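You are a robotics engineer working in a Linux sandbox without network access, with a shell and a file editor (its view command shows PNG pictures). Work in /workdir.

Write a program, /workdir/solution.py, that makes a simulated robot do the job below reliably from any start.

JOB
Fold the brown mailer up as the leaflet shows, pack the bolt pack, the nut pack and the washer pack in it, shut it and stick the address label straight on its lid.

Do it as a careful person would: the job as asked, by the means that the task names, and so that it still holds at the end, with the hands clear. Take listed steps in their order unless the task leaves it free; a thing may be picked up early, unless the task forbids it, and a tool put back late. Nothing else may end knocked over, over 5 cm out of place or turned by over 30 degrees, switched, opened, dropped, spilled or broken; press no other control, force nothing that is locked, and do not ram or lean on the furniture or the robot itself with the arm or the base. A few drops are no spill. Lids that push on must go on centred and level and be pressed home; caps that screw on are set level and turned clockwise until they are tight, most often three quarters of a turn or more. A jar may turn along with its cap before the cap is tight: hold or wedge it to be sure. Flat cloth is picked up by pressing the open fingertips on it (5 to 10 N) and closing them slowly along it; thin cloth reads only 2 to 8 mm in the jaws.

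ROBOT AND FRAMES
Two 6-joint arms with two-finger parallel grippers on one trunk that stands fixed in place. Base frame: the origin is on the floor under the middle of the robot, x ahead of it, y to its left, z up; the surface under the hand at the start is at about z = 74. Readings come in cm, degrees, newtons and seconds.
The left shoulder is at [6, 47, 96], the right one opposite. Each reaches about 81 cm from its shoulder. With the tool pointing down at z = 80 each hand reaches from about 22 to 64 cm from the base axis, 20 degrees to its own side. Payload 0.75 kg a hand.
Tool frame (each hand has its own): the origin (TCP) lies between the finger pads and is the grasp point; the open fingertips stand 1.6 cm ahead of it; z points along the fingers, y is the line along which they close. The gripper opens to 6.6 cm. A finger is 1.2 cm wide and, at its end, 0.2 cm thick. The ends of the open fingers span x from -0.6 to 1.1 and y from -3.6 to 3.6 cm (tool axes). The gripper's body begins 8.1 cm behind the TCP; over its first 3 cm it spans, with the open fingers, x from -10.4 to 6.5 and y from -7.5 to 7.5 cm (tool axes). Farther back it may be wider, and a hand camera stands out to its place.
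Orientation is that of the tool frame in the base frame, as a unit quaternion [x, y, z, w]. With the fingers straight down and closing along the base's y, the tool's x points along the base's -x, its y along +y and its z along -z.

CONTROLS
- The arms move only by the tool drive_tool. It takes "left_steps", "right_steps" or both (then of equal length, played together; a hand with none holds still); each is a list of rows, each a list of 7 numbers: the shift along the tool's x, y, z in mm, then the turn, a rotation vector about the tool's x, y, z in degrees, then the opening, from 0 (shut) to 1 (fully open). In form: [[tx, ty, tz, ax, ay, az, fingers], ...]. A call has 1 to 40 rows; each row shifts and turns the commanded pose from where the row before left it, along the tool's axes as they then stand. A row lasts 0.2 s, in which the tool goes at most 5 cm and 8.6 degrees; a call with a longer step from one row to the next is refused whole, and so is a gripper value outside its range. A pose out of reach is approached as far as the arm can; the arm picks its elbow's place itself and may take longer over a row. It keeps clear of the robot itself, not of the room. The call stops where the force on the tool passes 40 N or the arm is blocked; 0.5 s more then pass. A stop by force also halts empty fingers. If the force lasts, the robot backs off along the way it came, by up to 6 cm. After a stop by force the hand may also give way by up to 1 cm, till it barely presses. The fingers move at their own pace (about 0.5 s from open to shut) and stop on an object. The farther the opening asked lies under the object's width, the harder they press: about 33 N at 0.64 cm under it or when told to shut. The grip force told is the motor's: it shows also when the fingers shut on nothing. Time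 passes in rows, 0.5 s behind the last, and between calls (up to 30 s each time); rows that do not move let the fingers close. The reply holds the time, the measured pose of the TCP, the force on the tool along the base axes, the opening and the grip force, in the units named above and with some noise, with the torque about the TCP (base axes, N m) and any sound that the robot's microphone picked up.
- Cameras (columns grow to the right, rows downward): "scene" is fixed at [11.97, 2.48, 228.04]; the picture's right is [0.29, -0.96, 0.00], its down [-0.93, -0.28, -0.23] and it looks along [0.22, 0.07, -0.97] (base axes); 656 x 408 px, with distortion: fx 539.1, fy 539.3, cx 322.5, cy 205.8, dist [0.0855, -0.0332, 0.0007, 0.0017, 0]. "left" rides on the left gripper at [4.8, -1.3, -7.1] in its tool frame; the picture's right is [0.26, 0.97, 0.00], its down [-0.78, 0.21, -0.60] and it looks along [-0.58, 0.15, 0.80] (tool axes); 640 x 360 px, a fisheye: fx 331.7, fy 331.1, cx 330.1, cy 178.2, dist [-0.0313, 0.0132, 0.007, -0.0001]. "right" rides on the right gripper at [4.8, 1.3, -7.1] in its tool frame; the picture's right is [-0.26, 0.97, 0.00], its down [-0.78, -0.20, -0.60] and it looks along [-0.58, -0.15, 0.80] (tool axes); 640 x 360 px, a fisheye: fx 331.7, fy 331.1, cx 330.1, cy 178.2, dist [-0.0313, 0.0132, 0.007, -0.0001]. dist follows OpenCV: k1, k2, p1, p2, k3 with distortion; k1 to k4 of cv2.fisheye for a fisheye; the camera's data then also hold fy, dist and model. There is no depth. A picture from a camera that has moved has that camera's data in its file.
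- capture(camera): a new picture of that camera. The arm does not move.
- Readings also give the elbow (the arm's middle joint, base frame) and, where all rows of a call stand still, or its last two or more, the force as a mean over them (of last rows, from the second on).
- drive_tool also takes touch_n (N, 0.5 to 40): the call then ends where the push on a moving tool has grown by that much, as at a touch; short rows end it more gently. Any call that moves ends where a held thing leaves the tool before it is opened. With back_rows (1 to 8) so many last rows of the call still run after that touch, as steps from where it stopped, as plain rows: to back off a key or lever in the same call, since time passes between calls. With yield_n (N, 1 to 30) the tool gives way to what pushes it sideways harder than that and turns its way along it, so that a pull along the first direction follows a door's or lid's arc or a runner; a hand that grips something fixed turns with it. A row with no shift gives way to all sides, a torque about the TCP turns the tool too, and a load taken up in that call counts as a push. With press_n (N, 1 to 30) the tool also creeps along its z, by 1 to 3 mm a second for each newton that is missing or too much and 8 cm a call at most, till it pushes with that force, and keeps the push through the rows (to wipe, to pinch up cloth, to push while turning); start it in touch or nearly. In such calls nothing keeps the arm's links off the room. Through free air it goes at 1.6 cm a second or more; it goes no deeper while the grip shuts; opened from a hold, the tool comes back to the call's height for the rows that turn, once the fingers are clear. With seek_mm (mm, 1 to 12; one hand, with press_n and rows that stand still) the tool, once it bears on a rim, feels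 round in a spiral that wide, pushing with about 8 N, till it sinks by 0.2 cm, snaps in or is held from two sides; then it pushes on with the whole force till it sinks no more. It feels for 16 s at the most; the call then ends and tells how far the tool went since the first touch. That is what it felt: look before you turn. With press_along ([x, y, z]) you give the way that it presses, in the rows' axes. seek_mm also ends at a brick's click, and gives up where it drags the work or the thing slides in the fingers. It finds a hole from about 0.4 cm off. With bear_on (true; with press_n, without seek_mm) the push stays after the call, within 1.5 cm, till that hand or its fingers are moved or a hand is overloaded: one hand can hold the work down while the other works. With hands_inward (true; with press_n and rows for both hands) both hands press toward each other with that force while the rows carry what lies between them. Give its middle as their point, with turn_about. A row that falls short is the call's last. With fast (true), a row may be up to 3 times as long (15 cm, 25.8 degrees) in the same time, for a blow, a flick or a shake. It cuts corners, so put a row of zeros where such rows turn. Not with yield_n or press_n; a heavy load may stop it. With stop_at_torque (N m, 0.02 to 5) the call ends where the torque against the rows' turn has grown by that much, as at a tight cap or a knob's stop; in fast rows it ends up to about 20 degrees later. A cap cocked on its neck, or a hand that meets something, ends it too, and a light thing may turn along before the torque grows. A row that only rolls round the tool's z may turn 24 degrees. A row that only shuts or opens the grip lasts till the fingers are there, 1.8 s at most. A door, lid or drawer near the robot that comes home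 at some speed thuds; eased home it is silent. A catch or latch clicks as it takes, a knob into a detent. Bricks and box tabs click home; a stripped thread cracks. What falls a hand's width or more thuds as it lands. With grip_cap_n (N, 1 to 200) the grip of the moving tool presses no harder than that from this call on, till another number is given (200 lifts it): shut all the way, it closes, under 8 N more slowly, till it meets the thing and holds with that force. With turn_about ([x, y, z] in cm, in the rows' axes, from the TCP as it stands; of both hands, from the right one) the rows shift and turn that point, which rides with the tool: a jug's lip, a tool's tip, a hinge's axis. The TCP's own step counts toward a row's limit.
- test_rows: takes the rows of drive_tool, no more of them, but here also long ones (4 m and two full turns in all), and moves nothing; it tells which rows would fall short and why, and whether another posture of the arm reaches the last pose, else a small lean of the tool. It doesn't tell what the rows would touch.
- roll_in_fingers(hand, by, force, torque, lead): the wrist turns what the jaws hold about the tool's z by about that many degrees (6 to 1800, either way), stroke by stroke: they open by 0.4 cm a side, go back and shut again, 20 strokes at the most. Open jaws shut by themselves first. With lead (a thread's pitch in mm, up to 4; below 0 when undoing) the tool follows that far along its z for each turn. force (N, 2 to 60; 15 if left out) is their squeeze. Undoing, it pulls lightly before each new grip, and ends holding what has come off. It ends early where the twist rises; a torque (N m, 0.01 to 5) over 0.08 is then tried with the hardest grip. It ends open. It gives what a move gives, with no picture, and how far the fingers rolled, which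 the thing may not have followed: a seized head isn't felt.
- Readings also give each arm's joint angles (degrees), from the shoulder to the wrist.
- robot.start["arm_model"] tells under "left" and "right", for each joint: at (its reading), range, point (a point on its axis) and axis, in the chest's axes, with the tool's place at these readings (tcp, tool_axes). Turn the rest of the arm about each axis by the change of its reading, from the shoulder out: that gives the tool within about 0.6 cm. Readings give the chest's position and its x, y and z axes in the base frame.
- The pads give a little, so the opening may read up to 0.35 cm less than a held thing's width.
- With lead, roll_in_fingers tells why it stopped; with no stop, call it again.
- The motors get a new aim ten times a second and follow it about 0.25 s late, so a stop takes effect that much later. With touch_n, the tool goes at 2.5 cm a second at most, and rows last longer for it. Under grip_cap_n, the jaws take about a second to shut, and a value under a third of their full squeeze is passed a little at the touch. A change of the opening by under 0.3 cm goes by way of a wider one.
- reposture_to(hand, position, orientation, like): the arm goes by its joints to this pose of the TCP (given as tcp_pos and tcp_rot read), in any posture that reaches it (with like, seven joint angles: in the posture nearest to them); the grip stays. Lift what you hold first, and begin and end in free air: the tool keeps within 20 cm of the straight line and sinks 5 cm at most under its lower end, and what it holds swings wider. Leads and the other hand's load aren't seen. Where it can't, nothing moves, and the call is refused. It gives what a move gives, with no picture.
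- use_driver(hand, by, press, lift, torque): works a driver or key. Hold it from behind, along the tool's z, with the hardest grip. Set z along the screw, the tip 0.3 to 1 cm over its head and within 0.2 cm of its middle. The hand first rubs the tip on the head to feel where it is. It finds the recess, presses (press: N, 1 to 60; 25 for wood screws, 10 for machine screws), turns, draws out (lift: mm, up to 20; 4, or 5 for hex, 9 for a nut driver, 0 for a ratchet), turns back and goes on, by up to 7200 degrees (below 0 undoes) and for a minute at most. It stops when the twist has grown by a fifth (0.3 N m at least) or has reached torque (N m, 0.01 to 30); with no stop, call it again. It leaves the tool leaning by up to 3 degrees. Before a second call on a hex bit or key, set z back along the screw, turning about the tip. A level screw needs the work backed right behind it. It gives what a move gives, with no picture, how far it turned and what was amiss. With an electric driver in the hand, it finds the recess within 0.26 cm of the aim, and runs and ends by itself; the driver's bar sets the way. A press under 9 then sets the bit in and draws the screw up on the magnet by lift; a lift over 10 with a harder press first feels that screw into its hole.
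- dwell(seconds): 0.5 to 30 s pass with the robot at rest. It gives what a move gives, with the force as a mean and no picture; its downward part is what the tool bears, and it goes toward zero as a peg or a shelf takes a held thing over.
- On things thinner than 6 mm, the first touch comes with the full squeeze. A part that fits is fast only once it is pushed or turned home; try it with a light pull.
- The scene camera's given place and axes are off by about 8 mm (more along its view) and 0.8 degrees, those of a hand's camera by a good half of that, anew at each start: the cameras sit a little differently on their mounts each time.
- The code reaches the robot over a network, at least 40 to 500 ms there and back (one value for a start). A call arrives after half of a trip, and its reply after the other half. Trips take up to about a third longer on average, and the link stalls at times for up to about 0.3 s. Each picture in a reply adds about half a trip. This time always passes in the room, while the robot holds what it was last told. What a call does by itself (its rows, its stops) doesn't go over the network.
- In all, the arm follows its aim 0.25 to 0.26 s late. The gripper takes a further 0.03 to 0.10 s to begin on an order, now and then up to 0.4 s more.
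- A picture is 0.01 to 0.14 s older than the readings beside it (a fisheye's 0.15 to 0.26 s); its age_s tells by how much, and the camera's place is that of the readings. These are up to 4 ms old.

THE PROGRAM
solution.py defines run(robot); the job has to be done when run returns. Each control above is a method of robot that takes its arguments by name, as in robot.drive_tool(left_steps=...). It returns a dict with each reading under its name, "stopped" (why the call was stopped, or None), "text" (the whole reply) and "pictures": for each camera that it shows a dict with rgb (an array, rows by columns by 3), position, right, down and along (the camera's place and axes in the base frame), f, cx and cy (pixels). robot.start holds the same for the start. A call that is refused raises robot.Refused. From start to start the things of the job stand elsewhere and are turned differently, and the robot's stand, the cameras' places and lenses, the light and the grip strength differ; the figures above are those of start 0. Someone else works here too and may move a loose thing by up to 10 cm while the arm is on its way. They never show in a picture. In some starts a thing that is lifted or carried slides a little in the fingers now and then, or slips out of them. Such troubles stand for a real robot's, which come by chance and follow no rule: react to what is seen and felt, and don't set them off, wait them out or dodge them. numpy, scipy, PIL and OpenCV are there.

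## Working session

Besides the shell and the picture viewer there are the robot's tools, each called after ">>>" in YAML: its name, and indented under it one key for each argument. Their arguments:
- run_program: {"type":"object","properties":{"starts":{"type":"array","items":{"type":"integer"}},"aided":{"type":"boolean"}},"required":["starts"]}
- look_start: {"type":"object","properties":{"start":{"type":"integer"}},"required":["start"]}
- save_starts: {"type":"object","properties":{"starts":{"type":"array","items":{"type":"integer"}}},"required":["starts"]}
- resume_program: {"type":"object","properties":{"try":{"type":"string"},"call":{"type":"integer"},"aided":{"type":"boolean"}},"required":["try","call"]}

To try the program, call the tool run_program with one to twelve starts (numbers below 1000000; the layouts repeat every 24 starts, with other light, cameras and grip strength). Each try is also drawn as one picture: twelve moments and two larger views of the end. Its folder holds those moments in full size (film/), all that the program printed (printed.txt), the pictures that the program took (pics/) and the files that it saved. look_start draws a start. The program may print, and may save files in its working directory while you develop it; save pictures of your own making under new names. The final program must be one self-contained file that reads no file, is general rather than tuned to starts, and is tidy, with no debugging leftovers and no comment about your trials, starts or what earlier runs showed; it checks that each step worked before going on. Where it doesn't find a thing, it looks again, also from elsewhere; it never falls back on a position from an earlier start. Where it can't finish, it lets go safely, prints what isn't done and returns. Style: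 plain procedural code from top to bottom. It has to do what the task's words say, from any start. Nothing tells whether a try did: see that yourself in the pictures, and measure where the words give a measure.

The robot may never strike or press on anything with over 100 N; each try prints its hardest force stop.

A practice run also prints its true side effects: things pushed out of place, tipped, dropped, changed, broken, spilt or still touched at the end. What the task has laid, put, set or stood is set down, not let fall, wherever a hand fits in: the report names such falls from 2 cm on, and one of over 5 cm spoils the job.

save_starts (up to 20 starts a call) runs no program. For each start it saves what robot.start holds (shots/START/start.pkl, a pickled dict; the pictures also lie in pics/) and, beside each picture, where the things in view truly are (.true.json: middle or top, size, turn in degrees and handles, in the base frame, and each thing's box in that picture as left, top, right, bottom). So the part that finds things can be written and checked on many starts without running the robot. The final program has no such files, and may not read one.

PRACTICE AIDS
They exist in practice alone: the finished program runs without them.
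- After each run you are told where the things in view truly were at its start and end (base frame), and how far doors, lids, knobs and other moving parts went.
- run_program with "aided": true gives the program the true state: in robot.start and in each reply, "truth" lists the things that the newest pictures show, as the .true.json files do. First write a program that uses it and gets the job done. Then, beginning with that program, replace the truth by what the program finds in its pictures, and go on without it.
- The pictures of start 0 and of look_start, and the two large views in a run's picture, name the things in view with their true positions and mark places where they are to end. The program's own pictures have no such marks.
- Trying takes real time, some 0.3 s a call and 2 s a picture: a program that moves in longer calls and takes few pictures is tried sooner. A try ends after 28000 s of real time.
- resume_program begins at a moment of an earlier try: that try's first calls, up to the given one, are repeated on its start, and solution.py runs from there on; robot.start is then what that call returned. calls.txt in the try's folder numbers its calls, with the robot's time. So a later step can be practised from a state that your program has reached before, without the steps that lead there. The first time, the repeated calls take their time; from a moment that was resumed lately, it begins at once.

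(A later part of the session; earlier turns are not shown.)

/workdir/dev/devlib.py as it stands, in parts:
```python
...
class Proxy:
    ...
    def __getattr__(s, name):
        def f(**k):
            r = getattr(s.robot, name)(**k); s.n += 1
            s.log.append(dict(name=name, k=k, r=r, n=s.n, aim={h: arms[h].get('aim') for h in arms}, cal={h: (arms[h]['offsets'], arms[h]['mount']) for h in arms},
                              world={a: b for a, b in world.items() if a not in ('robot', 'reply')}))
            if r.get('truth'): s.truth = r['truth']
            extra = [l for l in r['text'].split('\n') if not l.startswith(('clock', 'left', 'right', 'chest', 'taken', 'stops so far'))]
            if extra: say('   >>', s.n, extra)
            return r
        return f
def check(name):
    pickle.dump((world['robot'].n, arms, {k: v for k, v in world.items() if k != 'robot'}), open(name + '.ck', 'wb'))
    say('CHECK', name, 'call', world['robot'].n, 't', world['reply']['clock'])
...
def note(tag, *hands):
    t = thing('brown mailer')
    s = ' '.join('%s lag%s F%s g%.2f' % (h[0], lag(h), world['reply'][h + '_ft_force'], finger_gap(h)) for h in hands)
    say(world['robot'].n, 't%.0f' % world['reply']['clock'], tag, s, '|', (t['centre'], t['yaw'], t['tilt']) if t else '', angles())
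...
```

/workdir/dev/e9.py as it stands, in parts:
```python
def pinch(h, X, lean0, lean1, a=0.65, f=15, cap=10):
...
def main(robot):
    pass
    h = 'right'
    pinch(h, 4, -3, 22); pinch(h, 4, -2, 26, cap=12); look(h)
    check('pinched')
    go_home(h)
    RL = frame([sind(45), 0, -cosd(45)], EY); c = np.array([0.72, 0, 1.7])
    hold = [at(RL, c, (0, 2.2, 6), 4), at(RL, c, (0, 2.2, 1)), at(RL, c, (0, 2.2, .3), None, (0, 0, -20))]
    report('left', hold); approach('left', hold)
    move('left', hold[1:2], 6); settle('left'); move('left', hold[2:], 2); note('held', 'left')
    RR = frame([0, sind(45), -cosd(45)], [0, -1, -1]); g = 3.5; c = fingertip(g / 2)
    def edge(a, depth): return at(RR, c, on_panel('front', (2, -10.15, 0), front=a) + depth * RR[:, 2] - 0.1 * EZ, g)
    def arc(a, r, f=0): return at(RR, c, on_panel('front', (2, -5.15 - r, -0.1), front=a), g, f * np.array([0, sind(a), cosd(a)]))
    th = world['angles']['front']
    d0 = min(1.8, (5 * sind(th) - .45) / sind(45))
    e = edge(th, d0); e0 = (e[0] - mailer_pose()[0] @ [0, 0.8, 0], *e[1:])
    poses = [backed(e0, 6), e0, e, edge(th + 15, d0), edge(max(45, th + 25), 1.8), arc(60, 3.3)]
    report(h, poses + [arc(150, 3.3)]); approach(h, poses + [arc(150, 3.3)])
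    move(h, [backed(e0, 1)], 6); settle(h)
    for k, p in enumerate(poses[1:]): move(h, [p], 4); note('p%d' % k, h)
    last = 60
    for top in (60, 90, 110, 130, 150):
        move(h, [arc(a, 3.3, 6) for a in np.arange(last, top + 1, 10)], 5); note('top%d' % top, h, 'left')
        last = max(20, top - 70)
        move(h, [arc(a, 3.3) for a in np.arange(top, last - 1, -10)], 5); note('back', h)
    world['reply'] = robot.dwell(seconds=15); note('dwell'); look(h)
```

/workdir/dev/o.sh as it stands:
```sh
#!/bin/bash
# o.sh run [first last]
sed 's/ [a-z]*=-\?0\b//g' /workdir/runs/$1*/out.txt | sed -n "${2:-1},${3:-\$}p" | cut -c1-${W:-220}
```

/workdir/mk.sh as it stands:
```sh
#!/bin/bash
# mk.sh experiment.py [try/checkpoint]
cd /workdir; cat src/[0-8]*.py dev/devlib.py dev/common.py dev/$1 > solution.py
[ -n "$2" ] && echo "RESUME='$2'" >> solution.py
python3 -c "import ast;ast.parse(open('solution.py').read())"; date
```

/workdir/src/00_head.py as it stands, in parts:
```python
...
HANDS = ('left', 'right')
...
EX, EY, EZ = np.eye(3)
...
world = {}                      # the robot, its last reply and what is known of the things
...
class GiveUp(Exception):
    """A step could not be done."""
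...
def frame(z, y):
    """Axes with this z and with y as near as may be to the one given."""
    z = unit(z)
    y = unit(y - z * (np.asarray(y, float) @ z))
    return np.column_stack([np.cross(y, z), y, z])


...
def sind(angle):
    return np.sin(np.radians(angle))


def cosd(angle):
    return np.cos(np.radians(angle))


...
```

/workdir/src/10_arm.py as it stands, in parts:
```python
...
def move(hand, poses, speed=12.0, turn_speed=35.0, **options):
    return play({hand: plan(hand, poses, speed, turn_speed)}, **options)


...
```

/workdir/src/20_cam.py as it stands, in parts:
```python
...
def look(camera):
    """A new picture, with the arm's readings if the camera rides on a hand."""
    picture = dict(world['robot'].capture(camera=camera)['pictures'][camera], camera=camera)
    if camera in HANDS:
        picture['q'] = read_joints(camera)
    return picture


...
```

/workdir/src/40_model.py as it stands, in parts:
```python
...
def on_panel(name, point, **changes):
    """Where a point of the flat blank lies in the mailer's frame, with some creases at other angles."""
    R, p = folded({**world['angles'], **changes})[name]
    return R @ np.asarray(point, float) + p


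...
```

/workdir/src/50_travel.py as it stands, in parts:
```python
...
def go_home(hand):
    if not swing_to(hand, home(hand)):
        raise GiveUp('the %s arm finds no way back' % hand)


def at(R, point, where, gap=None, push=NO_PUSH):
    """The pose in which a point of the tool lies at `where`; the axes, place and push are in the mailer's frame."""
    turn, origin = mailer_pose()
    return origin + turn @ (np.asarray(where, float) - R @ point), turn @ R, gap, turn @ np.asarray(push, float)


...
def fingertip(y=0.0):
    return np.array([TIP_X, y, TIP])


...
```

>>> resume_program:
  try: "015_start20"
  call: 27
  aided: true

```text
start 20: the program ran to its end; ended at 139 s after 48 calls; force stops 1, the hardest at 40 N; side effects: sp box is still touched; picture: runs/016_start20/film.png
truly, at the start (base frame, cm): brown mailer middle [40.9, -0.7, 74.1], turned -88.0 degrees; bolt pack middle [57.6, 14.9, 75.0], turned 19.0 degrees; brown mailer inside top [41.3, -0.7, 74.3], turned -88.0 degrees; nut pack middle [45.2, 23.0, 74.9], turned 88.0 degrees; washer pack middle [64.6, 41.4, 74.9], turned 117.0 degrees; address label middle [50.4, -29.4, 81.5], turned -93.0 degrees; brown mailer right front ear middle [33.7, -11.4, 74.1], turned to -0.0 degrees (shut 90.0, open 0.0); brown mailer front wall middle [33.3, -0.9, 74.1], turned to 0.0 degrees (shut 90.0, open 0.0); brown mailer left front ear middle [33.1, 9.5, 74.1], turned to -0.0 degrees (shut 90.0, open 0.0); brown mailer right outer wall middle [41.2, -11.8, 74.1], turned to -0.0 degrees (shut 90.0, open 0.0); brown mailer left inner wall middle [40.4, 16.0, 74.1], turned to 0.0 degrees (shut 90.0, open 0.0); brown mailer left wall top middle [40.5, 13.2, 74.1], turned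 to -0.0 degrees (shut 90.0, open 0.0); brown mailer right wall top middle [41.3, -14.6, 74.1], turned to -0.0 degrees (shut 90.0, open 0.0); brown mailer left outer wall middle [40.6, 10.4, 74.1], turned to -0.0 degrees (shut 90.0, open 0.0); brown mailer right inner wall middle [41.3, -17.4, 74.1], turned to 0.0 degrees (shut 90.0, open 0.0); brown mailer right back ear middle [48.7, -11.0, 74.1], turned to 0.0 degrees (shut 90.0, open 0.0)
truly, at the end (base frame, cm): brown mailer middle [42.5, 0.1, 74.1], turned -83.0 degrees; bolt pack middle [57.6, 15.5, 75.0], turned 12.0 degrees; brown mailer inside top [42.9, 0.1, 74.3], turned -83.0 degrees; nut pack middle [45.2, 23.0, 74.9], turned 88.0 degrees; washer pack middle [64.6, 41.4, 74.9], turned 117.0 degrees; address label middle [50.4, -29.4, 81.5], turned -93.0 degrees; brown mailer front wall middle [36.6, -0.6, 76.5], turned to 69.7 degrees (shut 90.0, open 0.0); brown mailer back wall middle [50.2, 1.0, 74.2], turned to 0.0 degrees (shut 90.0, open 0.0); brown mailer right front ear middle [37.8, -11.0, 76.4], turned to 0.0 degrees (shut 90.0, open 0.0); brown mailer left outer wall middle [41.3, 11.1, 74.2], turned to 0.8 degrees (shut 90.0, open 0.0); brown mailer left back ear middle [48.8, 11.3, 74.2], turned to 0.4 degrees (shut 90.0, open 0.0); brown mailer right outer wall middle [43.8, -11.0, 74.2], turned to 0.4 degrees (shut 90.0, open 0.0); brown mailer right back ear middle [51.2, -9.5, 74.2], turned to 0.2 degrees (shut 90.0, open 0.0); brown mailer left front ear middle [35.4, 9.8, 76.4], turned to -0.3 degrees (shut 90.0, open 0.0); brown mailer lid middle [57.6, 1.8, 74.2], turned to -0.0 degrees (shut 90.0, open 0.0); brown mailer left wall top middle [40.9, 13.9, 74.2], turned to -0.1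 degrees (shut 90.0, open 0.0)
truly, parts that move: brown mailer right front ear turns from 90 (shut) to 0 (open) degrees: -0 at the start, -0 to -0 on the way, 0 at the end; brown mailer front wall turns from 90 (shut) to 0 (open) degrees: 0 at the start, 0 to 126.8 on the way, 69.7 at the end; brown mailer left front ear turns from 90 (shut) to 0 (open) degrees: -0 at the start, -0.3 to -0 on the way, -0.3 at the end; brown mailer right outer wall turns from 90 (shut) to 0 (open) degrees: -0 at the start, -0 to 0.6 on the way, 0.4 at the end; brown mailer left inner wall turns from 90 (shut) to 0 (open) degrees: 0 at the start, 0 to 0 on the way, -0 at the end; brown mailer left wall top turns from 90 (shut) to 0 (open) degrees: -0 at the start, -0.1 to -0 on the way, -0.1 at the end; brown mailer right wall top turns from 90 (shut) to 0 (open) degrees: -0 at the start, -0 to -0 on the way, 0 at the end; brown mailer left outer wall turns from 90 (shut) to 0 (open) degrees: -0 at the start, -0 to 0.8 on the way, 0.8 at the end
```

```bash
cd /workdir; dev/o.sh 016
```

```text
31 t50 down r lag[-0.1  -0.33 -0.16] F[0.1, 0.4, 21.8] g6.16 | ([40.9, -0.7, 74.1], -88.0, 0)
[ 4.35 -4.61  0.09] [  4.35 -10.81  -0.22]
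32 t52 closed r lag[-0.22 -0.32 -0.16] F[-9.3, -11.9, 23.0] g5.59 | ([40.9, -0.7, 74.1], -88.0, 0)
33 t52 lean9 r lag[-0.09 -0.26 -0.18] F[-7.7, -9.5, 18.8] g5.56 | ([40.9, -0.6, 74.1], -88.0, 0) fw=14
34 t54 lean22 r lag[-0.07 -0.26 -0.22] F[-9.1, -11.1, 20.4] g5.43 | ([40.9, -0.6, 74.1], -88.0, 0) fw=28
35 t56 open r lag[-0.19  0.12 -0.49] F[0.3, 0.7, -4.8] g6.45 | ([41.1, -0.5, 74.1], -88.0, 0) fw=8
41 t64 down r lag[-0.19 -0.23 -0.15] F[-1.6, -3.8, 17.6] g6.10 | ([41.1, -0.5, 74.1], -88.0, 0) fw=8
[ 4.26 -4.71  0.08] [  4.23 -10.88  -0.09]
42 t65 closed r lag[-0.26 -0.22 -0.15] F[-3.3, -3.4, 16.9] g5.43 | ([41.1, -0.5, 74.1], -88.0, 0) fw=9
43 t66 lean12 r lag[-0.28 -0.25 -0.19] F[-7.3, -7.9, 18.0] g5.35 | ([41.1, -0.5, 74.1], -88.0, 0) fw=24
44 t68 lean26 r lag[-0.45 -0.23 -0.28] F[-10.4, -11.0, 17.0] g4.64 | ([41.3, -0.5, 74.1], -88.0, 0) fw=36
45 t70 open r lag[-0.44  0.14 -0.23] F[-0.8, 0.4, -4.6] g6.45 | ([41.6, -0.4, 74.2], -88.0, 0) fw=14 row=1
CHECK pinched call 46 t 69.7
 left room 2.0 floor at 7/8 [  40.   47.   79.   62.   34. -101.] [ 40.  52.  80.  67.  36. -94.]
53 t83 held l lag[-0.02  0.18 -0.1 ] F[-8.5, 8.8, 25.3] g4.02 | ([41.6, -0.4, 74.1], -88.0, 0) fw=14 row=1
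 right room 1.0 trunk at 0/9 [ 66.  40.  84. -65.  46.  19.] [ 78.  47.  95. -61.  51.  30.]
59 t97 p0 r lag[ 0.08  0.01 -0.08] F[-2.1, -7.7, 3.2] g3.54 | ([41.6, -0.4, 74.1], -88.0, 0) fw=11 row=1
60 t98 p1 r lag[-0.26  0.16 -0.07] F[-4.0, -8.8, 4.5] g3.56 | ([41.6, -0.4, 74.1], -88.0, 0) fw=12 row=1
61 t99 p2 r lag[-0.47  0.16 -0.66] F[-1.4, 0.1, -7.5] g3.59 | ([41.6, -0.4, 74.1], -88.0, 0) fw=20 row=1
62 t100 p3 r lag[-0.98  0.34 -0.76] F[-3.5, 3.3, -7.7] g3.62 | ([41.6, -0.4, 74.1], -88.0, 0) fw=31 row=1
63 t101 p4 r lag[-1.22  0.36 -1.1 ] F[-5.0, 0.3, -10.3] g3.65 | ([41.6, -0.4, 74.1], -88.0, 0) fw=36 row=1
64 t102 top60 r lag[-0.24  0.35 -0.05] F[-5.4, 6.6, -7.7] g3.67 l lag[ 0.04  0.11 -0.08] F[-2.9, 2.9, 23.0] g4.02 | ([41.7, -0.4, 74.1], -88.0, 0) fw=56 row=1
65 t103 back r lag[ 0.16  0.01 -0.23] F[1.4, 1.4, 4.1] g3.54 | ([41.7, -0.5, 74.1], -88.0, 0) fw=27 row=1
66 t106 top90 r lag[-0.09 -0.12 -0.59] F[-8.5, -1.8, -0.1] g3.62 l lag[ 0.07  0.1  -0.08] F[-1.7, 3.7, 23.8] g4.00 | ([41.7, -0.5, 74.1], -88.0, 0) fw=86 row=1
67 t108 back r lag[ 0.16 -0.04  0.03] F[0.8, 1.8, 3.0] g3.54 | ([41.7, -0.5, 74.1], -88.0, 0) fw=42 row=1
68 t111 top110 r lag[ 0.44 -0.43 -0.49] F[-11.0, -8.1, 4.2] g3.62 l lag[ 0.08  0.09 -0.08] F[-2.0, 2.5, 22.8] g4.00 | ([41.7, -0.5, 74.1], -88.0, 0) fw=118 row=1
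69 t113 back r lag[ 0.11  0.02 -0.11] F[1.5, 1.4, 2.9] g3.54 | ([41.7, -0.5, 74.1], -88.0, 0) fw=59 row=1
70 t116 top130 r lag[ 0.01 -0.5   0.09] F[-15.4, -14.4, 12.9] g3.54 l lag[ 0.22  0.22 -0.1 ] F[-1.4, 2.7, 22.0] g3.97 | ([41.9, -0.4, 74.1], -87.0, 0) fw=122 low=1 row=1
71 t119 back r lag[ 0.26  0.14 -0.  ] F[2.2, 1.9, 0.3] g3.54 | ([41.9, -0.4, 74.1], -87.0, 0) fw=65 low=1 row=1
   >> 72 ['stopped in row 11 (left hand): the force on the tool passed its limit at 40 N (the readings are from after the stop); the commanded pose is now the measured one']
72 t122 top150 r lag[0. 0. 0.] F[1.2, 6.2, -1.4] g3.51 l lag[ 0.75  0.62 -0.06] F[0.7, 0.3, 0.5] g4.02 | ([42.5, 0.0, 74.1], -84.0, 0) fw=127 low=1
73 t124 back r lag[-0.25 -0.24 -0.3 ] F[3.7, 9.4, -5.4] g3.54 | ([42.5, 0.1, 74.1], -83.0, 0) fw=70 low=1
74 t139 dwell  | ([42.5, 0.1, 74.1], -83.0, 0) fw=70 low=1
```

```bash
cd /workdir; python3 - <<'EOF'
s=open('dev/e9.py').read()
a=s.index("    pinch(h, 4, -3, 22)"); b=s.index("    go_home(h)")
s=s[:a]+s[b:]
s=s.replace("RL = frame([sind(45), 0, -cosd(45)], EY); c = np.array([0.72, 0, 1.7])","RL = frame([sind(45), 0, -cosd(45)], EY); c = np.array([0.72, 0, 1.7])")
s=s.replace("(0, 2.2, 6), 4), at(RL, c, (0, 2.2, 1)), at(RL, c, (0, 2.2, .3)","(0, 3.6, 6), 3), at(RL, c, (0, 3.6, 1)), at(RL, c, (0, 3.6, .3)")
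a=s.index("    last = 60")
s=s[:a]+'''    g = 1.0; c = fingertip(g / 2)
    move(h, [arc(60, 3.3, 6)], 5); check('up')
    def cycle(top, wait, back, r=3.3):
        move(h, [arc(a, r, 6) for a in np.arange(60, top + 1, 10)], 8); note('top%d' % top, h)
        if wait: world['reply'] = robot.dwell(seconds=wait); note('dwell%d' % wait, h)
        move(h, [arc(a, r) for a in np.arange(top, back - 1, -10)], 8); note('back', h)
    cycle(100, 0, 30); cycle(100, 0, 30); cycle(100, 3, 30); cycle(100, 10, 30); cycle(100, 30, 40)
    world['reply'] = robot.dwell(seconds=20); note('rest')
    cycle(140, 0, 50); cycle(160, 0, 50); cycle(170, 3, 60); look(h)
'''
open('dev/e10.py','w').write(s)
EOF
./mk.sh e10.py 016_start20/pinched
```

```text
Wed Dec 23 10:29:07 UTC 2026
```

>>> resume_program:
  try: "016_start20"
  call: 46
  aided: true

```text
start 20: the program ran to its end; ended at 208 s after 39 calls; force stops 1, the hardest at 40 N; side effects: sp box is still touched; picture: runs/017_start20/film.png
truly, at the start (base frame, cm): brown mailer middle [40.9, -0.7, 74.1], turned -88.0 degrees; bolt pack middle [57.6, 14.9, 75.0], turned 19.0 degrees; brown mailer inside top [41.3, -0.7, 74.3], turned -88.0 degrees; nut pack middle [45.2, 23.0, 74.9], turned 88.0 degrees; washer pack middle [64.6, 41.4, 74.9], turned 117.0 degrees; address label middle [50.4, -29.4, 81.5], turned -93.0 degrees; brown mailer right front ear middle [33.7, -11.4, 74.1], turned to -0.0 degrees (shut 90.0, open 0.0); brown mailer front wall middle [33.3, -0.9, 74.1], turned to 0.0 degrees (shut 90.0, open 0.0); brown mailer left front ear middle [33.1, 9.5, 74.1], turned to -0.0 degrees (shut 90.0, open 0.0); brown mailer right outer wall middle [41.2, -11.8, 74.1], turned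 to -0.0 degrees (shut 90.0, open 0.0); brown mailer left inner wall middle [40.4, 16.0, 74.1], turned to 0.0 degrees (shut 90.0, open 0.0); brown mailer left wall top middle [40.5, 13.2, 74.1], turned to -0.0 degrees (shut 90.0, open 0.0); brown mailer right wall top middle [41.3, -14.6, 74.1], turned to -0.0 degrees (shut 90.0, open 0.0); brown mailer left outer wall middle [40.6, 10.4, 74.1], turned to -0.0 degrees (shut 90.0, open 0.0); brown mailer right inner wall middle [41.3, -17.4, 74.1], turned to 0.0 degrees (shut 90.0, open 0.0); brown mailer right back ear middle [48.7, -11.0, 74.1], turned to 0.0 degrees (shut 90.0, open 0.0)
truly, at the end (base frame, cm): brown mailer middle [44.9, -0.7, 74.1], turned -80.0 degrees; bolt pack middle [57.6, 16.0, 75.0], turned 12.0 degrees; brown mailer inside top [45.3, -0.6, 74.3], turned -80.0 degrees; nut pack middle [45.2, 23.0, 74.9], turned 88.0 degrees; washer pack middle [64.6, 41.4, 74.9], turned 117.0 degrees; address label middle [50.4, -29.4, 81.5], turned -93.0 degrees; brown mailer front wall middle [37.6, -2.0, 75.1], turned to 21.9 degrees (shut 90.0, open 0.0); brown mailer back wall middle [52.4, 0.7, 74.2], turned to 0.1 degrees (shut 90.0, open 0.0); brown mailer left outer wall middle [42.9, 10.3, 74.2], turned to 0.3 degrees (shut 90.0, open 0.0); brown mailer left front ear middle [35.8, 8.3, 75.0], turned to -0.0 degrees (shut 90.0, open 0.0); brown mailer right front ear middle [39.5, -12.3, 75.0], turned to 0.0 degrees (shut 90.0, open 0.0); brown mailer left back ear middle [50.4, 11.0, 74.2], turned to 0.4 degrees (shut 90.0, open 0.0); brown mailer right outer wall middle [46.9, -11.6, 74.2], turned to 0.2 degrees (shut 90.0, open 0.0); brown mailer left wall top middle [42.4, 13.0, 74.2],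 turned to -0.0 degrees (shut 90.0, open 0.0); brown mailer right back ear middle [54.1, -9.6, 74.2], turned to 0.2 degrees (shut 90.0, open 0.0); brown mailer lid middle [59.8, 2.0, 74.2], turned to 0.4 degrees (shut 90.0, open 0.0)
truly, parts that move: brown mailer right front ear turns from 90 (shut) to 0 (open) degrees: -0 at the start, -0 to -0 on the way, 0 at the end; brown mailer front wall turns from 90 (shut) to 0 (open) degrees: 0 at the start, 0 to 47.5 on the way, 21.9 at the end; brown mailer left front ear turns from 90 (shut) to 0 (open) degrees: -0 at the start, -0 to -0 on the way, -0 at the end; brown mailer right outer wall turns from 90 (shut) to 0 (open) degrees: -0 at the start, -0 to 0.6 on the way, 0.2 at the end; brown mailer left inner wall turns from 90 (shut) to 0 (open) degrees: 0 at the start, 0 to 0 on the way, -0 at the end; brown mailer left wall top turns from 90 (shut) to 0 (open) degrees: -0 at the start, -0 to -0 on the way, -0 at the end; brown mailer right wall top turns from 90 (shut) to 0 (open) degrees: -0 at the start, -0 to -0 on the way, -0 at the end; brown mailer left outer wall turns from 90 (shut) to 0 (open) degrees: -0 at the start, -0 to 0.9 on the way, 0.3 at the end
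```

```bash
cd /workdir; dev/o.sh 017 | tail -n +9
```

```text
   >> 63 ['stopped in row 2 (left hand): the force on the tool passed its limit at 40 N (the readings are from after the stop); the commanded pose is now the measured one']
CHECK up call 63 t 100.2
64 t102 top100 r lag[ 1.18 -0.96 -0.34] F[-8.9, -10.9, 1.3] g1.05 | ([44.9, -0.4, 74.5], -79.0, 4) fw=48 bw=4
65 t104 back r lag[ 0.2  -0.06  0.09] F[1.2, 1.2, 3.2] g0.97 | ([44.6, -0.6, 74.1], -80.0, 0) fw=26
66 t106 top100 r lag[ 2.12 -1.34  0.41] F[-5.5, -8.9, 2.8] g0.97 | ([44.6, -0.6, 74.1], -80.0, 0) fw=26
67 t109 back r lag[0.28 0.12 0.03] F[0.4, 1.2, 4.1] g0.97 | ([44.6, -0.6, 74.1], -80.0, 0) fw=26
68 t110 top100 r lag[ 2.07 -1.15  0.31] F[-4.5, -8.3, 3.6] g0.97 | ([44.9, -0.7, 74.1], -80.0, 0) fw=26
69 t114 dwell3 r lag[ 2.12 -1.13  0.3 ] F[-3.1, -6.9, 2.2] g0.97 | ([44.9, -0.7, 74.1], -80.0, 0) fw=26
70 t116 back r lag[0.22 0.03 0.15] F[0.8, 1.9, 2.5] g0.97 | ([44.9, -0.7, 74.1], -80.0, 0) fw=26
71 t118 top100 r lag[ 2.18 -1.34  0.26] F[-3.5, -8.5, 3.3] g0.97 | ([44.9, -0.7, 74.1], -80.0, 0) fw=26
72 t129 dwell10 r lag[ 2.28 -1.22  0.25] F[-1.7, -3.8, 2.5] g0.97 | ([44.9, -0.7, 74.1], -80.0, 0) fw=26
73 t131 back r lag[0.2  0.01 0.  ] F[0.7, 1.2, 3.9] g0.97 | ([44.9, -0.7, 74.1], -80.0, 0) fw=26
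74 t133 top100 r lag[ 2.15 -1.22  0.23] F[-3.9, -8.6, 4.3] g0.97 | ([44.9, -0.7, 74.1], -80.0, 0) fw=26
75 t164 dwell30 r lag[ 2.3  -1.21  0.13] F[-1.0, -1.3, 0.3] g0.97 | ([44.9, -0.7, 74.1], -80.0, 0) fw=26
76 t166 back r lag[0.08 0.11 0.14] F[0.8, 1.3, 2.6] g0.97 | ([44.9, -0.7, 74.1], -80.0, 0) fw=26
77 t186 rest  | ([44.9, -0.7, 74.1], -80.0, 0) fw=26
78 t189 top140 r lag[ 1.16 -1.17 -0.63] F[-4.3, -7.7, 3.2] g0.97 | ([44.9, -0.7, 74.1], -80.0, 0) fw=26
79 t192 back r lag[ 0.18  0.06 -0.09] F[0.6, 3.0, 2.0] g0.97 | ([44.9, -0.7, 74.1], -80.0, 0) fw=26
80 t195 top160 r lag[ 0.47 -0.78 -0.85] F[-4.2, -6.7, 4.8] g0.97 | ([44.9, -0.7, 74.1], -80.0, 0) fw=25
81 t198 back r lag[ 0.09  0.17 -0.07] F[1.0, 2.8, 2.3] g0.97 | ([44.9, -0.7, 74.1], -80.0, 0) fw=25
82 t201 top170 r lag[ 0.4  -0.73 -0.66] F[-3.4, -6.2, 6.2] g0.92 | ([44.9, -0.7, 74.1], -80.0, 0) fw=22
83 t205 dwell3 r lag[ 0.42 -0.66 -0.69] F[-3.7, -6.6, 6.1] g0.92 | ([44.9, -0.7, 74.1], -80.0, 0) fw=22
84 t208 back r lag[ 0.11  0.18 -0.03] F[1.6, 1.7, 1.4] g0.97 | ([44.9, -0.7, 74.1], -80.0, 0) fw=22
```

```bash
cd /workdir; dev/o.sh 017 | head -9; python3 - <<'EOF'
s=open('dev/e10.py').read()
s=s.replace("""    g = 1.0; c = fingertip(g / 2)
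    move(h, [arc(60, 3.3, 6)], 5); check('up')
""","""    move(h, [arc(60, 3.3, 6), arc(70, 3.3, 6), arc(80, 3.3, 6)], 5); note('80', h)
    g = 0.8; c = fingertip(g / 2)
    move(h, [arc(85, 3.3, 6)], 1); note('85', h); check('up')
""").replace("np.arange(60, top + 1, 10)","np.arange(70, top + 1, 10)").replace("cycle(100, 0, 30); cycle(100, 0, 30); cycle(100, 3, 30); cycle(100, 10, 30); cycle(100, 30, 40)","cycle(100, 0, 40); cycle(100, 0, 40); cycle(100, 15, 40)").replace("seconds=20","seconds=8")
open('dev/e10.py','w').write(s)
s=open('dev/devlib.py').read()
s=s.replace("            return r\n","            if r.get('stopped') and 'limit' in str(r['stopped']) and not world.get('tolerate'): world['reply'] = r; note('STOP', *HANDS); raise GiveUp('force stop')\n            return r\n")
open('dev/devlib.py','w').write(s)
EOF
./mk.sh e10.py 016_start20/pinched
```

```text
 left room 2.0 floor at 7/8 [ 39.  48.  76.  60.  36. -98.] [ 39.  53.  77.  64.  38. -92.]
52 t82 held l lag[-0.2   0.22 -0.08] F[-7.0, 8.8, 28.2] g3.00 | ([41.6, -0.4, 74.1], -88.0, 0) fw=14 row=1
 right room 1.0 trunk at 0/9 [ 66.  40.  84. -65.  46.  19.] [ 78.  47.  95. -61.  51.  30.]
58 t96 p0 r lag[ 0.13 -0.19 -0.14] F[-2.8, -6.8, 4.4] g3.54 | ([41.7, -0.5, 74.1], -88.0, 0) fw=11 row=1
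59 t96 p1 r lag[ 0.22 -0.13 -0.18] F[-4.9, -8.4, 3.8] g3.56 | ([41.7, -0.5, 74.1], -88.0, 0) fw=14 row=1
60 t97 p2 r lag[ 0.07 -0.09 -0.67] F[-1.6, -0.4, -7.8] g3.59 | ([41.7, -0.5, 74.1], -88.0, 0) fw=23 row=1
61 t98 p3 r lag[-0.66  0.02 -0.82] F[-5.0, -1.2, -7.5] g3.62 | ([41.7, -0.5, 74.1], -88.0, 0) fw=32 row=1
62 t99 p4 r lag[-0.94  0.04 -1.19] F[-6.2, -1.8, -8.6] g3.65 | ([41.7, -0.5, 74.1], -88.0, 0) fw=36 row=1
   >> 63 ['stopped in row 2 (left hand): the force on the tool passed its limit at 40 N (the readings are from after the stop); the commanded pose is now the measured one']
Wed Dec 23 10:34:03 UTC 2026
```

>>> resume_program:
  try: "016_start20"
  call: 46
  aided: true

```text
start 20: the program ran to its end; ended at 160 s after 35 calls; force stops 0; side effects: sp box is still touched; picture: runs/018_start20/film.png
truly, at the start (base frame, cm): brown mailer middle [40.9, -0.7, 74.1], turned -88.0 degrees; bolt pack middle [57.6, 14.9, 75.0], turned 19.0 degrees; brown mailer inside top [41.3, -0.7, 74.3], turned -88.0 degrees; nut pack middle [45.2, 23.0, 74.9], turned 88.0 degrees; washer pack middle [64.6, 41.4, 74.9], turned 117.0 degrees; address label middle [50.4, -29.4, 81.5], turned -93.0 degrees; brown mailer right front ear middle [33.7, -11.4, 74.1], turned to -0.0 degrees (shut 90.0, open 0.0); brown mailer front wall middle [33.3, -0.9, 74.1], turned to 0.0 degrees (shut 90.0, open 0.0); brown mailer left front ear middle [33.1, 9.5, 74.1], turned to -0.0 degrees (shut 90.0, open 0.0); brown mailer right outer wall middle [41.2, -11.8, 74.1], turned to -0.0 degrees (shut 90.0, open 0.0); brown mailer left inner wall middle [40.4, 16.0, 74.1], turned to 0.0 degrees (shut 90.0, open 0.0); brown mailer left wall top middle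 [40.5, 13.2, 74.1], turned to -0.0 degrees (shut 90.0, open 0.0); brown mailer right wall top middle [41.3, -14.6, 74.1], turned to -0.0 degrees (shut 90.0, open 0.0); brown mailer left outer wall middle [40.6, 10.4, 74.1], turned to -0.0 degrees (shut 90.0, open 0.0); brown mailer right inner wall middle [41.3, -17.4, 74.1], turned to 0.0 degrees (shut 90.0, open 0.0); brown mailer right back ear middle [48.7, -11.0, 74.1], turned to 0.0 degrees (shut 90.0, open 0.0)
truly, at the end (base frame, cm): brown mailer middle [45.9, 0.2, 74.2], turned -84.0 degrees; bolt pack middle [57.6, 15.0, 75.0], turned 18.0 degrees; brown mailer inside top [46.3, 0.2, 74.3], turned -84.0 degrees; nut pack middle [45.2, 23.0, 74.9], turned 88.0 degrees; washer pack middle [64.6, 41.4, 74.9], turned 117.0 degrees; address label middle [50.4, -29.4, 81.5], turned -93.0 degrees; brown mailer front wall middle [38.9, -0.5, 75.7], turned to 40.1 degrees (shut 90.0, open 0.0); brown mailer back wall middle [53.5, 0.9, 74.2], turned to -0.4 degrees (shut 90.0, open 0.0); brown mailer right front ear middle [40.0, -10.9, 75.7], turned to 0.0 degrees (shut 90.0, open 0.0); brown mailer left outer wall middle [44.8, 11.2, 74.2], turned to 0.0 degrees (shut 90.0, open 0.0); brown mailer right outer wall middle [47.0, -10.9, 74.2], turned to 0.1 degrees (shut 90.0, open 0.0); brown mailer left front ear middle [37.9, 9.9, 75.7], turned to -0.0 degrees (shut 90.0, open 0.0); brown mailer left back ear middle [52.3, 11.3, 74.2], turned to 0.2 degrees (shut 90.0, open 0.0); brown mailer right back ear middle [54.4, -9.5, 74.2], turned to 0.3 degrees (shut 90.0, open 0.0); brown mailer left wall top middle [44.5, 14.0, 74.2], turned to -0.0 degrees (shut 90.0, open 0.0); brown mailer right wall top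 middle [47.2, -13.7, 74.2], turned to -0.0 degrees (shut 90.0, open 0.0)
truly, parts that move: brown mailer right front ear turns from 90 (shut) to 0 (open) degrees: -0 at the start, -0 to -0 on the way, 0 at the end; brown mailer front wall turns from 90 (shut) to 0 (open) degrees: 0 at the start, 0 to 103.5 on the way, 40.1 at the end; brown mailer left front ear turns from 90 (shut) to 0 (open) degrees: -0 at the start, -0 to -0 on the way, -0 at the end; brown mailer right outer wall turns from 90 (shut) to 0 (open) degrees: -0 at the start, -0 to 0.6 on the way, 0.1 at the end; brown mailer left inner wall turns from 90 (shut) to 0 (open) degrees: 0 at the start, 0 to 0 on the way, -0 at the end; brown mailer left wall top turns from 90 (shut) to 0 (open) degrees: -0 at the start, -0 to -0 on the way, -0 at the end; brown mailer right wall top turns from 90 (shut) to 0 (open) degrees: -0 at the start, -0 to -0 on the way, -0 at the end; brown mailer left outer wall turns from 90 (shut) to 0 (open) degrees: -0 at the start, -0 to 0.7 on the way, 0 at the end
```

```bash
cd /workdir; dev/o.sh 018 | tail -n +8
```

```text
63 t100 p4 r lag[-1.2   0.28 -1.05] F[-3.9, 0.3, -9.5] g3.62 | ([41.7, -0.5, 74.1], -88.0, 0) fw=36 row=1
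64 t102 80 r lag[-0.02  0.1  -0.03] F[-6.3, 1.0, -3.9] g3.65 | ([41.8, -0.5, 74.1], -87.0, 0) fw=76 low=1 row=1
65 t103 85 r lag[ 1.25 -0.29  0.5 ] F[-3.7, 2.2, 4.7] g0.97 | ([41.9, -0.6, 74.1], -87.0, 0) fw=100 low=1 row=1
CHECK up call 65 t 103.4
66 t105 top100 r lag[ 0.65 -0.3   0.44] F[-9.2, -7.1, 7.0] g1.00 | ([41.9, -0.6, 74.1], -87.0, 0) fw=104 low=1 row=1
   >> 67 ['stopped in row 8 (right hand): the held thing left the tool; the commanded pose is now the measured one']
67 t107 back r lag[0. 0. 0.] F[-0.9, -2.6, -3.4] g0.65 | ([41.9, -0.6, 74.1], -87.0, 0) fw=58 low=1 row=1
68 t109 top100 r lag[ 1.97 -1.18  0.31] F[-4.5, -8.2, 1.7] g0.76 | ([45.4, -0.7, 74.4], -80.0, 3) fw=62 bw=3
69 t111 back r lag[ 0.53 -0.08  0.57] F[-0.3, -2.9, 3.2] g0.78 | ([45.7, -0.5, 74.2], -81.0, 0) fw=54
70 t113 top100 r lag[ 2.54 -1.31  0.88] F[-4.2, -8.4, 2.9] g0.78 | ([46.2, -0.4, 74.2], -80.0, 0) fw=54
71 t128 dwell15 r lag[ 2.65 -1.23  0.87] F[-2.5, -4.7, 1.8] g0.78 | ([46.2, -0.4, 74.2], -80.0, 0) fw=54
72 t130 back r lag[0.78 0.06 0.59] F[1.2, -0.1, 3.0] g0.78 | ([46.1, -0.4, 74.1], -81.0, 0) fw=51
73 t139 rest  | ([46.1, -0.4, 74.1], -81.0, 0) fw=51
74 t141 top140 r lag[ 1.5  -1.11  0.21] F[-5.0, -8.7, 3.9] g0.78 | ([46.8, -0.2, 74.2], -81.0, 0) fw=40
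75 t144 back r lag[0.64 0.18 0.5 ] F[0.8, 1.4, 3.1] g0.78 | ([46.3, 0.1, 74.2], -83.0, 0) fw=42
76 t147 top160 r lag[ 1.02 -0.95 -0.11] F[-3.6, -6.7, 6.0] g0.78 | ([46.3, 0.1, 74.2], -83.0, 0) fw=30
77 t150 back r lag[0.59 0.15 0.52] F[1.2, 1.8, 2.1] g0.78 | ([46.0, 0.1, 74.2], -84.0, 0) fw=42
78 t153 top170 r lag[ 0.88 -0.85 -0.26] F[-3.3, -8.7, 5.7] g0.78 | ([46.0, 0.1, 74.2], -84.0, 0) fw=24
79 t157 dwell3 r lag[ 0.9  -0.81 -0.27] F[-2.7, -6.4, 5.4] g0.78 | ([46.0, 0.1, 74.2], -84.0, 0) fw=24
80 t160 back r lag[0.51 0.07 0.36] F[1.1, 3.4, -0.1] g0.78 | ([45.9, 0.2, 74.2], -84.0, 0) fw=40
```

```bash
cd /workdir; python3 - <<'EOF'
s=open('dev/e10.py').read()
s=s.replace("""    g = 0.8; c = fingertip(g / 2)
    move(h, [arc(85, 3.3, 6)], 1); note('85', h); check('up')
""","    check('up')\n").replace("g = 3.5; c","g = 2.6; c")
open('dev/e10.py','w').write(s)
s=open('dev/devlib.py').read()
s=s.replace("r.get('stopped') and 'limit' in str(r['stopped']) and","r.get('stopped') and")
open('dev/devlib.py','w').write(s)
EOF
./mk.sh e10.py 016_start20/pinched
```

```text
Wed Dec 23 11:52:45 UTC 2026
```

>>> resume_program:
  try: "016_start20"
  call: 46
  aided: true

```text
start 20: the program ran to its end; ended at 82 s after 6 calls; force stops 0; side effects: sp box is still touched; picture: runs/019_start20/film.png
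truly, at the start (base frame, cm): brown mailer middle [40.9, -0.7, 74.1], turned -88.0 degrees; bolt pack middle [57.6, 14.9, 75.0], turned 19.0 degrees; brown mailer inside top [41.3, -0.7, 74.3], turned -88.0 degrees; nut pack middle [45.2, 23.0, 74.9], turned 88.0 degrees; washer pack middle [64.6, 41.4, 74.9], turned 117.0 degrees; address label middle [50.4, -29.4, 81.5], turned -93.0 degrees; brown mailer right front ear middle [33.7, -11.4, 74.1], turned to -0.0 degrees (shut 90.0, open 0.0); brown mailer front wall middle [33.3, -0.9, 74.1], turned to 0.0 degrees (shut 90.0, open 0.0); brown mailer left front ear middle [33.1, 9.5, 74.1], turned to -0.0 degrees (shut 90.0, open 0.0); brown mailer right outer wall middle [41.2, -11.8, 74.1], turned to -0.0 degrees (shut 90.0, open 0.0); brown mailer left inner wall middle [40.4, 16.0, 74.1], turned to 0.0 degrees (shut 90.0, open 0.0); brown mailer left wall top middle [40.5, 13.2, 74.1], turned to -0.0 degrees (shut 90.0, open 0.0); brown mailer right wall top middle [41.3, -14.6, 74.1], turned to -0.0 degrees (shut 90.0, open 0.0); brown mailer left outer wall middle [40.6, 10.4, 74.1], turned to -0.0 degrees (shut 90.0, open 0.0); brown mailer right inner wall middle [41.3, -17.4, 74.1], turned to 0.0 degrees (shut 90.0, open 0.0); brown mailer right back ear middle [48.7, -11.0, 74.1], turned to 0.0 degrees (shut 90.0, open 0.0)
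truly, at the end (base frame, cm): brown mailer middle [41.6, -0.4, 74.1], turned -88.0 degrees; bolt pack middle [57.6, 14.9, 75.0], turned 19.0 degrees; brown mailer inside top [42.0, -0.4, 74.3], turned -88.0 degrees; nut pack middle [45.2, 23.0, 74.9], turned 88.0 degrees; washer pack middle [64.6, 41.4, 74.9], turned 117.0 degrees; address label middle [50.4, -29.4, 81.5], turned -93.0 degrees; brown mailer back wall middle [49.3, -0.2, 74.1], turned to 0.0 degrees (shut 90.0, open 0.0); brown mailer left back ear middle [48.8, 10.3, 74.2], turned to 0.0 degrees (shut 90.0, open 0.0); brown mailer left outer wall middle [41.3, 10.7, 74.2], turned to 0.4 degrees (shut 90.0, open 0.0); brown mailer front wall middle [34.1, -0.6, 74.7], turned to 13.5 degrees (shut 90.0, open 0.0); brown mailer lid middle [56.8, 0.1, 74.2], turned to 0.0 degrees (shut 90.0, open 0.0); brown mailer right back ear middle [49.5, -10.6, 74.2], turned to 0.0 degrees (shut 90.0, open 0.0); brown mailer right outer wall middle [42.0, -11.5, 74.2], turned to 0.6 degrees (shut 90.0, open 0.0); brown mailer left wall top middle [41.2, 13.5, 74.2], turned to -0.0 degrees (shut 90.0, open 0.0); brown mailer left front ear middle [33.8, 9.8, 74.7], turned to -0.0 degrees (shut 90.0, open 0.0); brown mailer left lid wing middle [56.6, 9.3, 74.2], turned to 0.3 degrees (shut 90.0, open 0.0)
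truly, parts that move: brown mailer right front ear turns from 90 (shut) to 0 (open) degrees: -0 at the start, -0 to -0 on the way, 0 at the end; brown mailer front wall turns from 90 (shut) to 0 (open) degrees: 0 at the start, 0 to 13.5 on the way, 13.5 at the end; brown mailer left front ear turns from 90 (shut) to 0 (open) degrees: -0 at the start, -0 to -0 on the way, -0 at the end; brown mailer right outer wall turns from 90 (shut) to 0 (open) degrees: -0 at the start, -0 to 0.6 on the way, 0.6 at the end; brown mailer left inner wall turns from 90 (shut) to 0 (open) degrees: 0 at the start, 0 to 0 on the way, -0 at the end; brown mailer left wall top turns from 90 (shut) to 0 (open) degrees: -0 at the start, -0 to -0 on the way, -0 at the end; brown mailer right wall top turns from 90 (shut) to 0 (open) degrees: -0 at the start, -0 to -0 on the way, 0 at the end; brown mailer left outer wall turns from 90 (shut) to 0 (open) degrees: -0 at the start, -0 to 0.4 on the way, 0.4 at the end
 poses + [arc(150, 3.3)])
                                        ~~~~~~~~^^^^^^^^^^^^^^^^^^^^^^^^^^^^
  File "solution.py", line 729, in approach
    raise GiveUp('the %s hand finds no way to %s' % (hand, np.round(poses[0][0], 1)))
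<run_path>.GiveUp: the right hand finds no way to [27.7 -2.6 80.7]
```

```bash
cd /workdir; dev/o.sh 019 | tail -n +8
```

```text
  File "solution.py", line 894, in main
    report(h, poses + [arc(150, 3.3)]); approach(h, poses + [arc(150, 3.3)])
                                        ~~~~~~~~^^^^^^^^^^^^^^^^^^^^^^^^^^^^
  File "solution.py", line 729, in approach
    raise GiveUp('the %s hand finds no way to %s' % (hand, np.round(poses[0][0], 1)))
<run_path>.GiveUp: the right hand finds no way to [27.7 -2.6 80.7]
```

```bash
cd /workdir; sed -i 's/poses = \[backed(e0, 6), e0/poses = [raised(e0, 4), e0/; s/move(h, \[backed(e0, 1)\], 6)/move(h, [raised(e0, 0.8)], 6)/' dev/e10.py; ./mk.sh e10.py 016_start20/pinched
```

```text
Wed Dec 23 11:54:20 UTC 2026
```

>>> resume_program:
  try: "016_start20"
  call: 46
  aided: true

```text
start 20: the program ran to its end; ended at 138 s after 27 calls; force stops 1, the hardest at 40 N; side effects: sp box is still touched; sp box front is still touched; picture: runs/020_start20/film.png
truly, at the start (base frame, cm): brown mailer middle [40.9, -0.7, 74.1], turned -88.0 degrees; bolt pack middle [57.6, 14.9, 75.0], turned 19.0 degrees; brown mailer inside top [41.3, -0.7, 74.3], turned -88.0 degrees; nut pack middle [45.2, 23.0, 74.9], turned 88.0 degrees; washer pack middle [64.6, 41.4, 74.9], turned 117.0 degrees; address label middle [50.4, -29.4, 81.5], turned -93.0 degrees; brown mailer right front ear middle [33.7, -11.4, 74.1], turned to -0.0 degrees (shut 90.0, open 0.0); brown mailer front wall middle [33.3, -0.9, 74.1], turned to 0.0 degrees (shut 90.0, open 0.0); brown mailer left front ear middle [33.1, 9.5, 74.1], turned to -0.0 degrees (shut 90.0, open 0.0); brown mailer right outer wall middle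 [41.2, -11.8, 74.1], turned to -0.0 degrees (shut 90.0, open 0.0); brown mailer left inner wall middle [40.4, 16.0, 74.1], turned to 0.0 degrees (shut 90.0, open 0.0); brown mailer left wall top middle [40.5, 13.2, 74.1], turned to -0.0 degrees (shut 90.0, open 0.0); brown mailer right wall top middle [41.3, -14.6, 74.1], turned to -0.0 degrees (shut 90.0, open 0.0); brown mailer left outer wall middle [40.6, 10.4, 74.1], turned to -0.0 degrees (shut 90.0, open 0.0); brown mailer right inner wall middle [41.3, -17.4, 74.1], turned to 0.0 degrees (shut 90.0, open 0.0); brown mailer right back ear middle [48.7, -11.0, 74.1], turned to 0.0 degrees (shut 90.0, open 0.0)
truly, at the end (base frame, cm): brown mailer middle [42.2, -0.5, 74.1], turned -87.0 degrees; bolt pack middle [57.6, 14.9, 75.0], turned 19.0 degrees; brown mailer inside top [42.6, -0.4, 74.3], turned -87.0 degrees; nut pack middle [45.2, 23.0, 74.9], turned 88.0 degrees; washer pack middle [64.6, 41.4, 74.9], turned 117.0 degrees; address label middle [50.4, -29.4, 81.5], turned -93.0 degrees; brown mailer front wall middle [39.0, -0.6, 75.7], turned to 141.7 degrees (shut 90.0, open 0.0); brown mailer back wall middle [49.8, -0.1, 74.2], turned to 0.4 degrees (shut 90.0, open 0.0); brown mailer right front ear middle [39.0, -11.0, 76.1], turned to -17.3 degrees (shut 90.0, open 0.0); brown mailer right outer wall middle [42.7, -11.6, 74.2], turned to 1.1 degrees (shut 90.0, open 0.0); brown mailer left back ear middle [49.2, 10.4, 74.2], turned to 0.2 degrees (shut 90.0, open 0.0); brown mailer left outer wall middle [41.6, 10.6, 74.2], turned to 0.2 degrees (shut 90.0, open 0.0); brown mailer left front ear middle [38.0, 9.7, 76.1], turned to -17.3 degrees (shut 90.0, open 0.0); brown mailer lid middle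 [57.3, 0.3, 74.2], turned to -0.5 degrees (shut 90.0, open 0.0); brown mailer right back ear middle [50.2, -10.5, 74.2], turned to 0.4 degrees (shut 90.0, open 0.0); brown mailer right wall top middle [42.9, -14.4, 74.2], turned to 0.0 degrees (shut 90.0, open 0.0)
truly, parts that move: brown mailer right front ear turns from 90 (shut) to 0 (open) degrees: -0 at the start, -17.5 to -0 on the way, -17.3 at the end; brown mailer front wall turns from 90 (shut) to 0 (open) degrees: 0 at the start, 0 to 141.7 on the way, 141.7 at the end; brown mailer left front ear turns from 90 (shut) to 0 (open) degrees: -0 at the start, -17.5 to -0 on the way, -17.3 at the end; brown mailer right outer wall turns from 90 (shut) to 0 (open) degrees: -0 at the start, -0 to 1.1 on the way, 1.1 at the end; brown mailer left inner wall turns from 90 (shut) to 0 (open) degrees: 0 at the start, 0 to 0 on the way, -0 at the end; brown mailer left wall top turns from 90 (shut) to 0 (open) degrees: -0 at the start, -0 to -0 on the way, -0 at the end; brown mailer right wall top turns from 90 (shut) to 0 (open) degrees: -0 at the start, -0 to -0 on the way, 0 at the end; brown mailer left outer wall turns from 90 (shut) to 0 (open) degrees: -0 at the start, -0 to 0.7 on the way, 0.2 at the end
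n.py", line 779, in f
    if r.get('stopped') and not world.get('tolerate'): world['reply'] = r; note('STOP', *HANDS); raise GiveUp('force stop')
                                                                                                 ^^^^^^^^^^^^^^^^^^^^^^^^^^
<run_path>.GiveUp: force stop
```

```bash
cd /workdir; dev/o.sh 020 | tail -n +8
```

```text
61 t94 p4 r lag[-1.28  0.28 -1.05] F[-4.4, -1.7, -9.9] g2.73 | ([41.7, -0.5, 74.1], -88.0, 0) fw=35 row=1
62 t95 80 r lag[ 0.16  0.12 -0.07] F[-7.5, -1.8, -5.9] g2.75 | ([41.9, -0.5, 74.1], -87.0, 0) fw=79 low=1 row=1
CHECK up call 62 t 95.0
63 t96 top100 r lag[ 0.43 -0.04  0.05] F[-9.5, -6.6, 3.2] g2.70 | ([41.9, -0.5, 74.1], -87.0, 0) fw=102 low=1 row=1
64 t98 back r lag[ 0.04 -0.22 -0.19] F[-2.6, -5.8, 3.3] g2.65 | ([41.9, -0.5, 74.1], -87.0, 0) fw=50 low=1 row=1
65 t100 top100 r lag[ 0.39 -0.48 -0.36] F[-9.4, -8.9, 1.8] g2.73 | ([41.9, -0.5, 74.1], -87.0, 0) fw=102 low=1 row=1
66 t102 back r lag[ 0.14 -0.13 -0.06] F[0.4, -1.2, 3.5] g2.65 | ([41.9, -0.5, 74.1], -87.0, 0) fw=53 low=1 row=1
67 t104 top100 r lag[ 0.54 -0.62 -0.19] F[-10.0, -8.3, 2.3] g2.73 | ([41.9, -0.6, 74.1], -87.0, 0) fw=104 low=1 row=1
68 t120 dwell15 r lag[ 0.81 -0.66 -0.18] F[-6.8, -2.4, 0.3] g2.73 | ([41.9, -0.6, 74.1], -87.0, 0) fw=107 low=1
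69 t122 back r lag[ 0.35 -0.01 -0.05] F[0.8, 1.0, 3.4] g2.65 | ([41.9, -0.6, 74.1], -87.0, 0) fw=63 low=1
70 t130 rest  | ([41.9, -0.6, 74.1], -87.0, 0) fw=63 low=1
71 t133 top140 r lag[ 0.17 -0.54 -0.15] F[-11.1, -12.3, 11.0] g2.62 | ([41.9, -0.6, 74.1], -87.0, 0) fw=138 lfe=-4 rfe=-4
72 t135 back r lag[ 0.28 -0.03  0.07] F[1.0, 1.8, 2.9] g2.65 | ([42.0, -0.6, 74.1], -87.0, 0) fw=72 lfe=-1 rfe=-1
   >> 73 ['stopped in row 11 (left hand): the force on the tool passed its limit at 40 N (the readings are from after the stop); the commanded pose is now the measured one']
73 t138 STOP l lag[ 0.3   0.21 -0.04] F[-0.3, 0.8, 1.6] g3.00 r lag[ 0.19 -0.73  0.9 ] F[0.3, 1.8, 0.9] g2.59 | ([42.2, -0.5, 74.1], -87.0, 0) fw=142 lfe=-18 rfe=-18 row=1
Traceback (most recent call last):
  File "solution.py", line 813, in run
    try: main(px)
         ~~~~^^^^
  File "solution.py", line 905, in main
    cycle(140, 0, 50); cycle(160, 0, 50); cycle(170, 3, 60); look(h)
                       ~~~~~^^^^^^^^^^^^
  File "solution.py", line 900, in cycle
    move(h, [arc(a, r, 6) for a in np.arange(70, top + 1, 10)], 8); note('top%d' % top, h)
    ~~~~^^^^^^^^^^^^^^^^^^^^^^^^^^^^^^^^^^^^^^^^^^^^^^^^^^^^^^^^^^
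  File "solution.py", line 252, in move
    return play({hand: plan(hand, poses, speed, turn_speed)}, **options)
  File "solution.py", line 208, in play
    world['reply'] = world['robot'].drive_tool(**steps, **options)
                     ~~~~~~~~~~~~~~~~~~~~~~~~~^^^^^^^^^^^^^^^^^^^^
  File "solution.py", line 779, in f
    if r.get('stopped') and not world.get('tolerate'): world['reply'] = r; note('STOP', *HANDS); raise GiveUp('force stop')
                                                                                                 ^^^^^^^^^^^^^^^^^^^^^^^^^^
<run_path>.GiveUp: force stop
```

```bash
cd /workdir; cat > dev/e11.py <<'EOF'
def main(robot):
    h = 'right'
    RR = frame([0, sind(45), -cosd(45)], [0, -1, -1]); g = 2.6; c = fingertip(g / 2)
    def arc(a, r, f=0): return at(RR, c, on_panel('front', (2, -5.15 - r, -0.1), front=a), g, f * np.array([0, sind(a), cosd(a)]))
    def cycle(top, wait, back, r=3.3):
        move(h, [arc(a, r, 6) for a in np.arange(80, top + 1, 10)], 8); note('top%d' % top, h)
        for w in wait: world['reply'] = robot.dwell(seconds=w); note('dwell%d' % w, h)
        move(h, [arc(a, r) for a in np.arange(top, back - 1, -10)], 8); note('back', h)
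    cycle(120, [], 40); cycle(120, [5], 50); cycle(120, [10], 50); cycle(120, [20], 50); cycle(120, [30, 10], 60)
    world['reply'] = robot.dwell(seconds=10); note('rest')
EOF
./mk.sh e11.py 020_start20/up
```

```text
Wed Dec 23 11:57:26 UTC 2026
```

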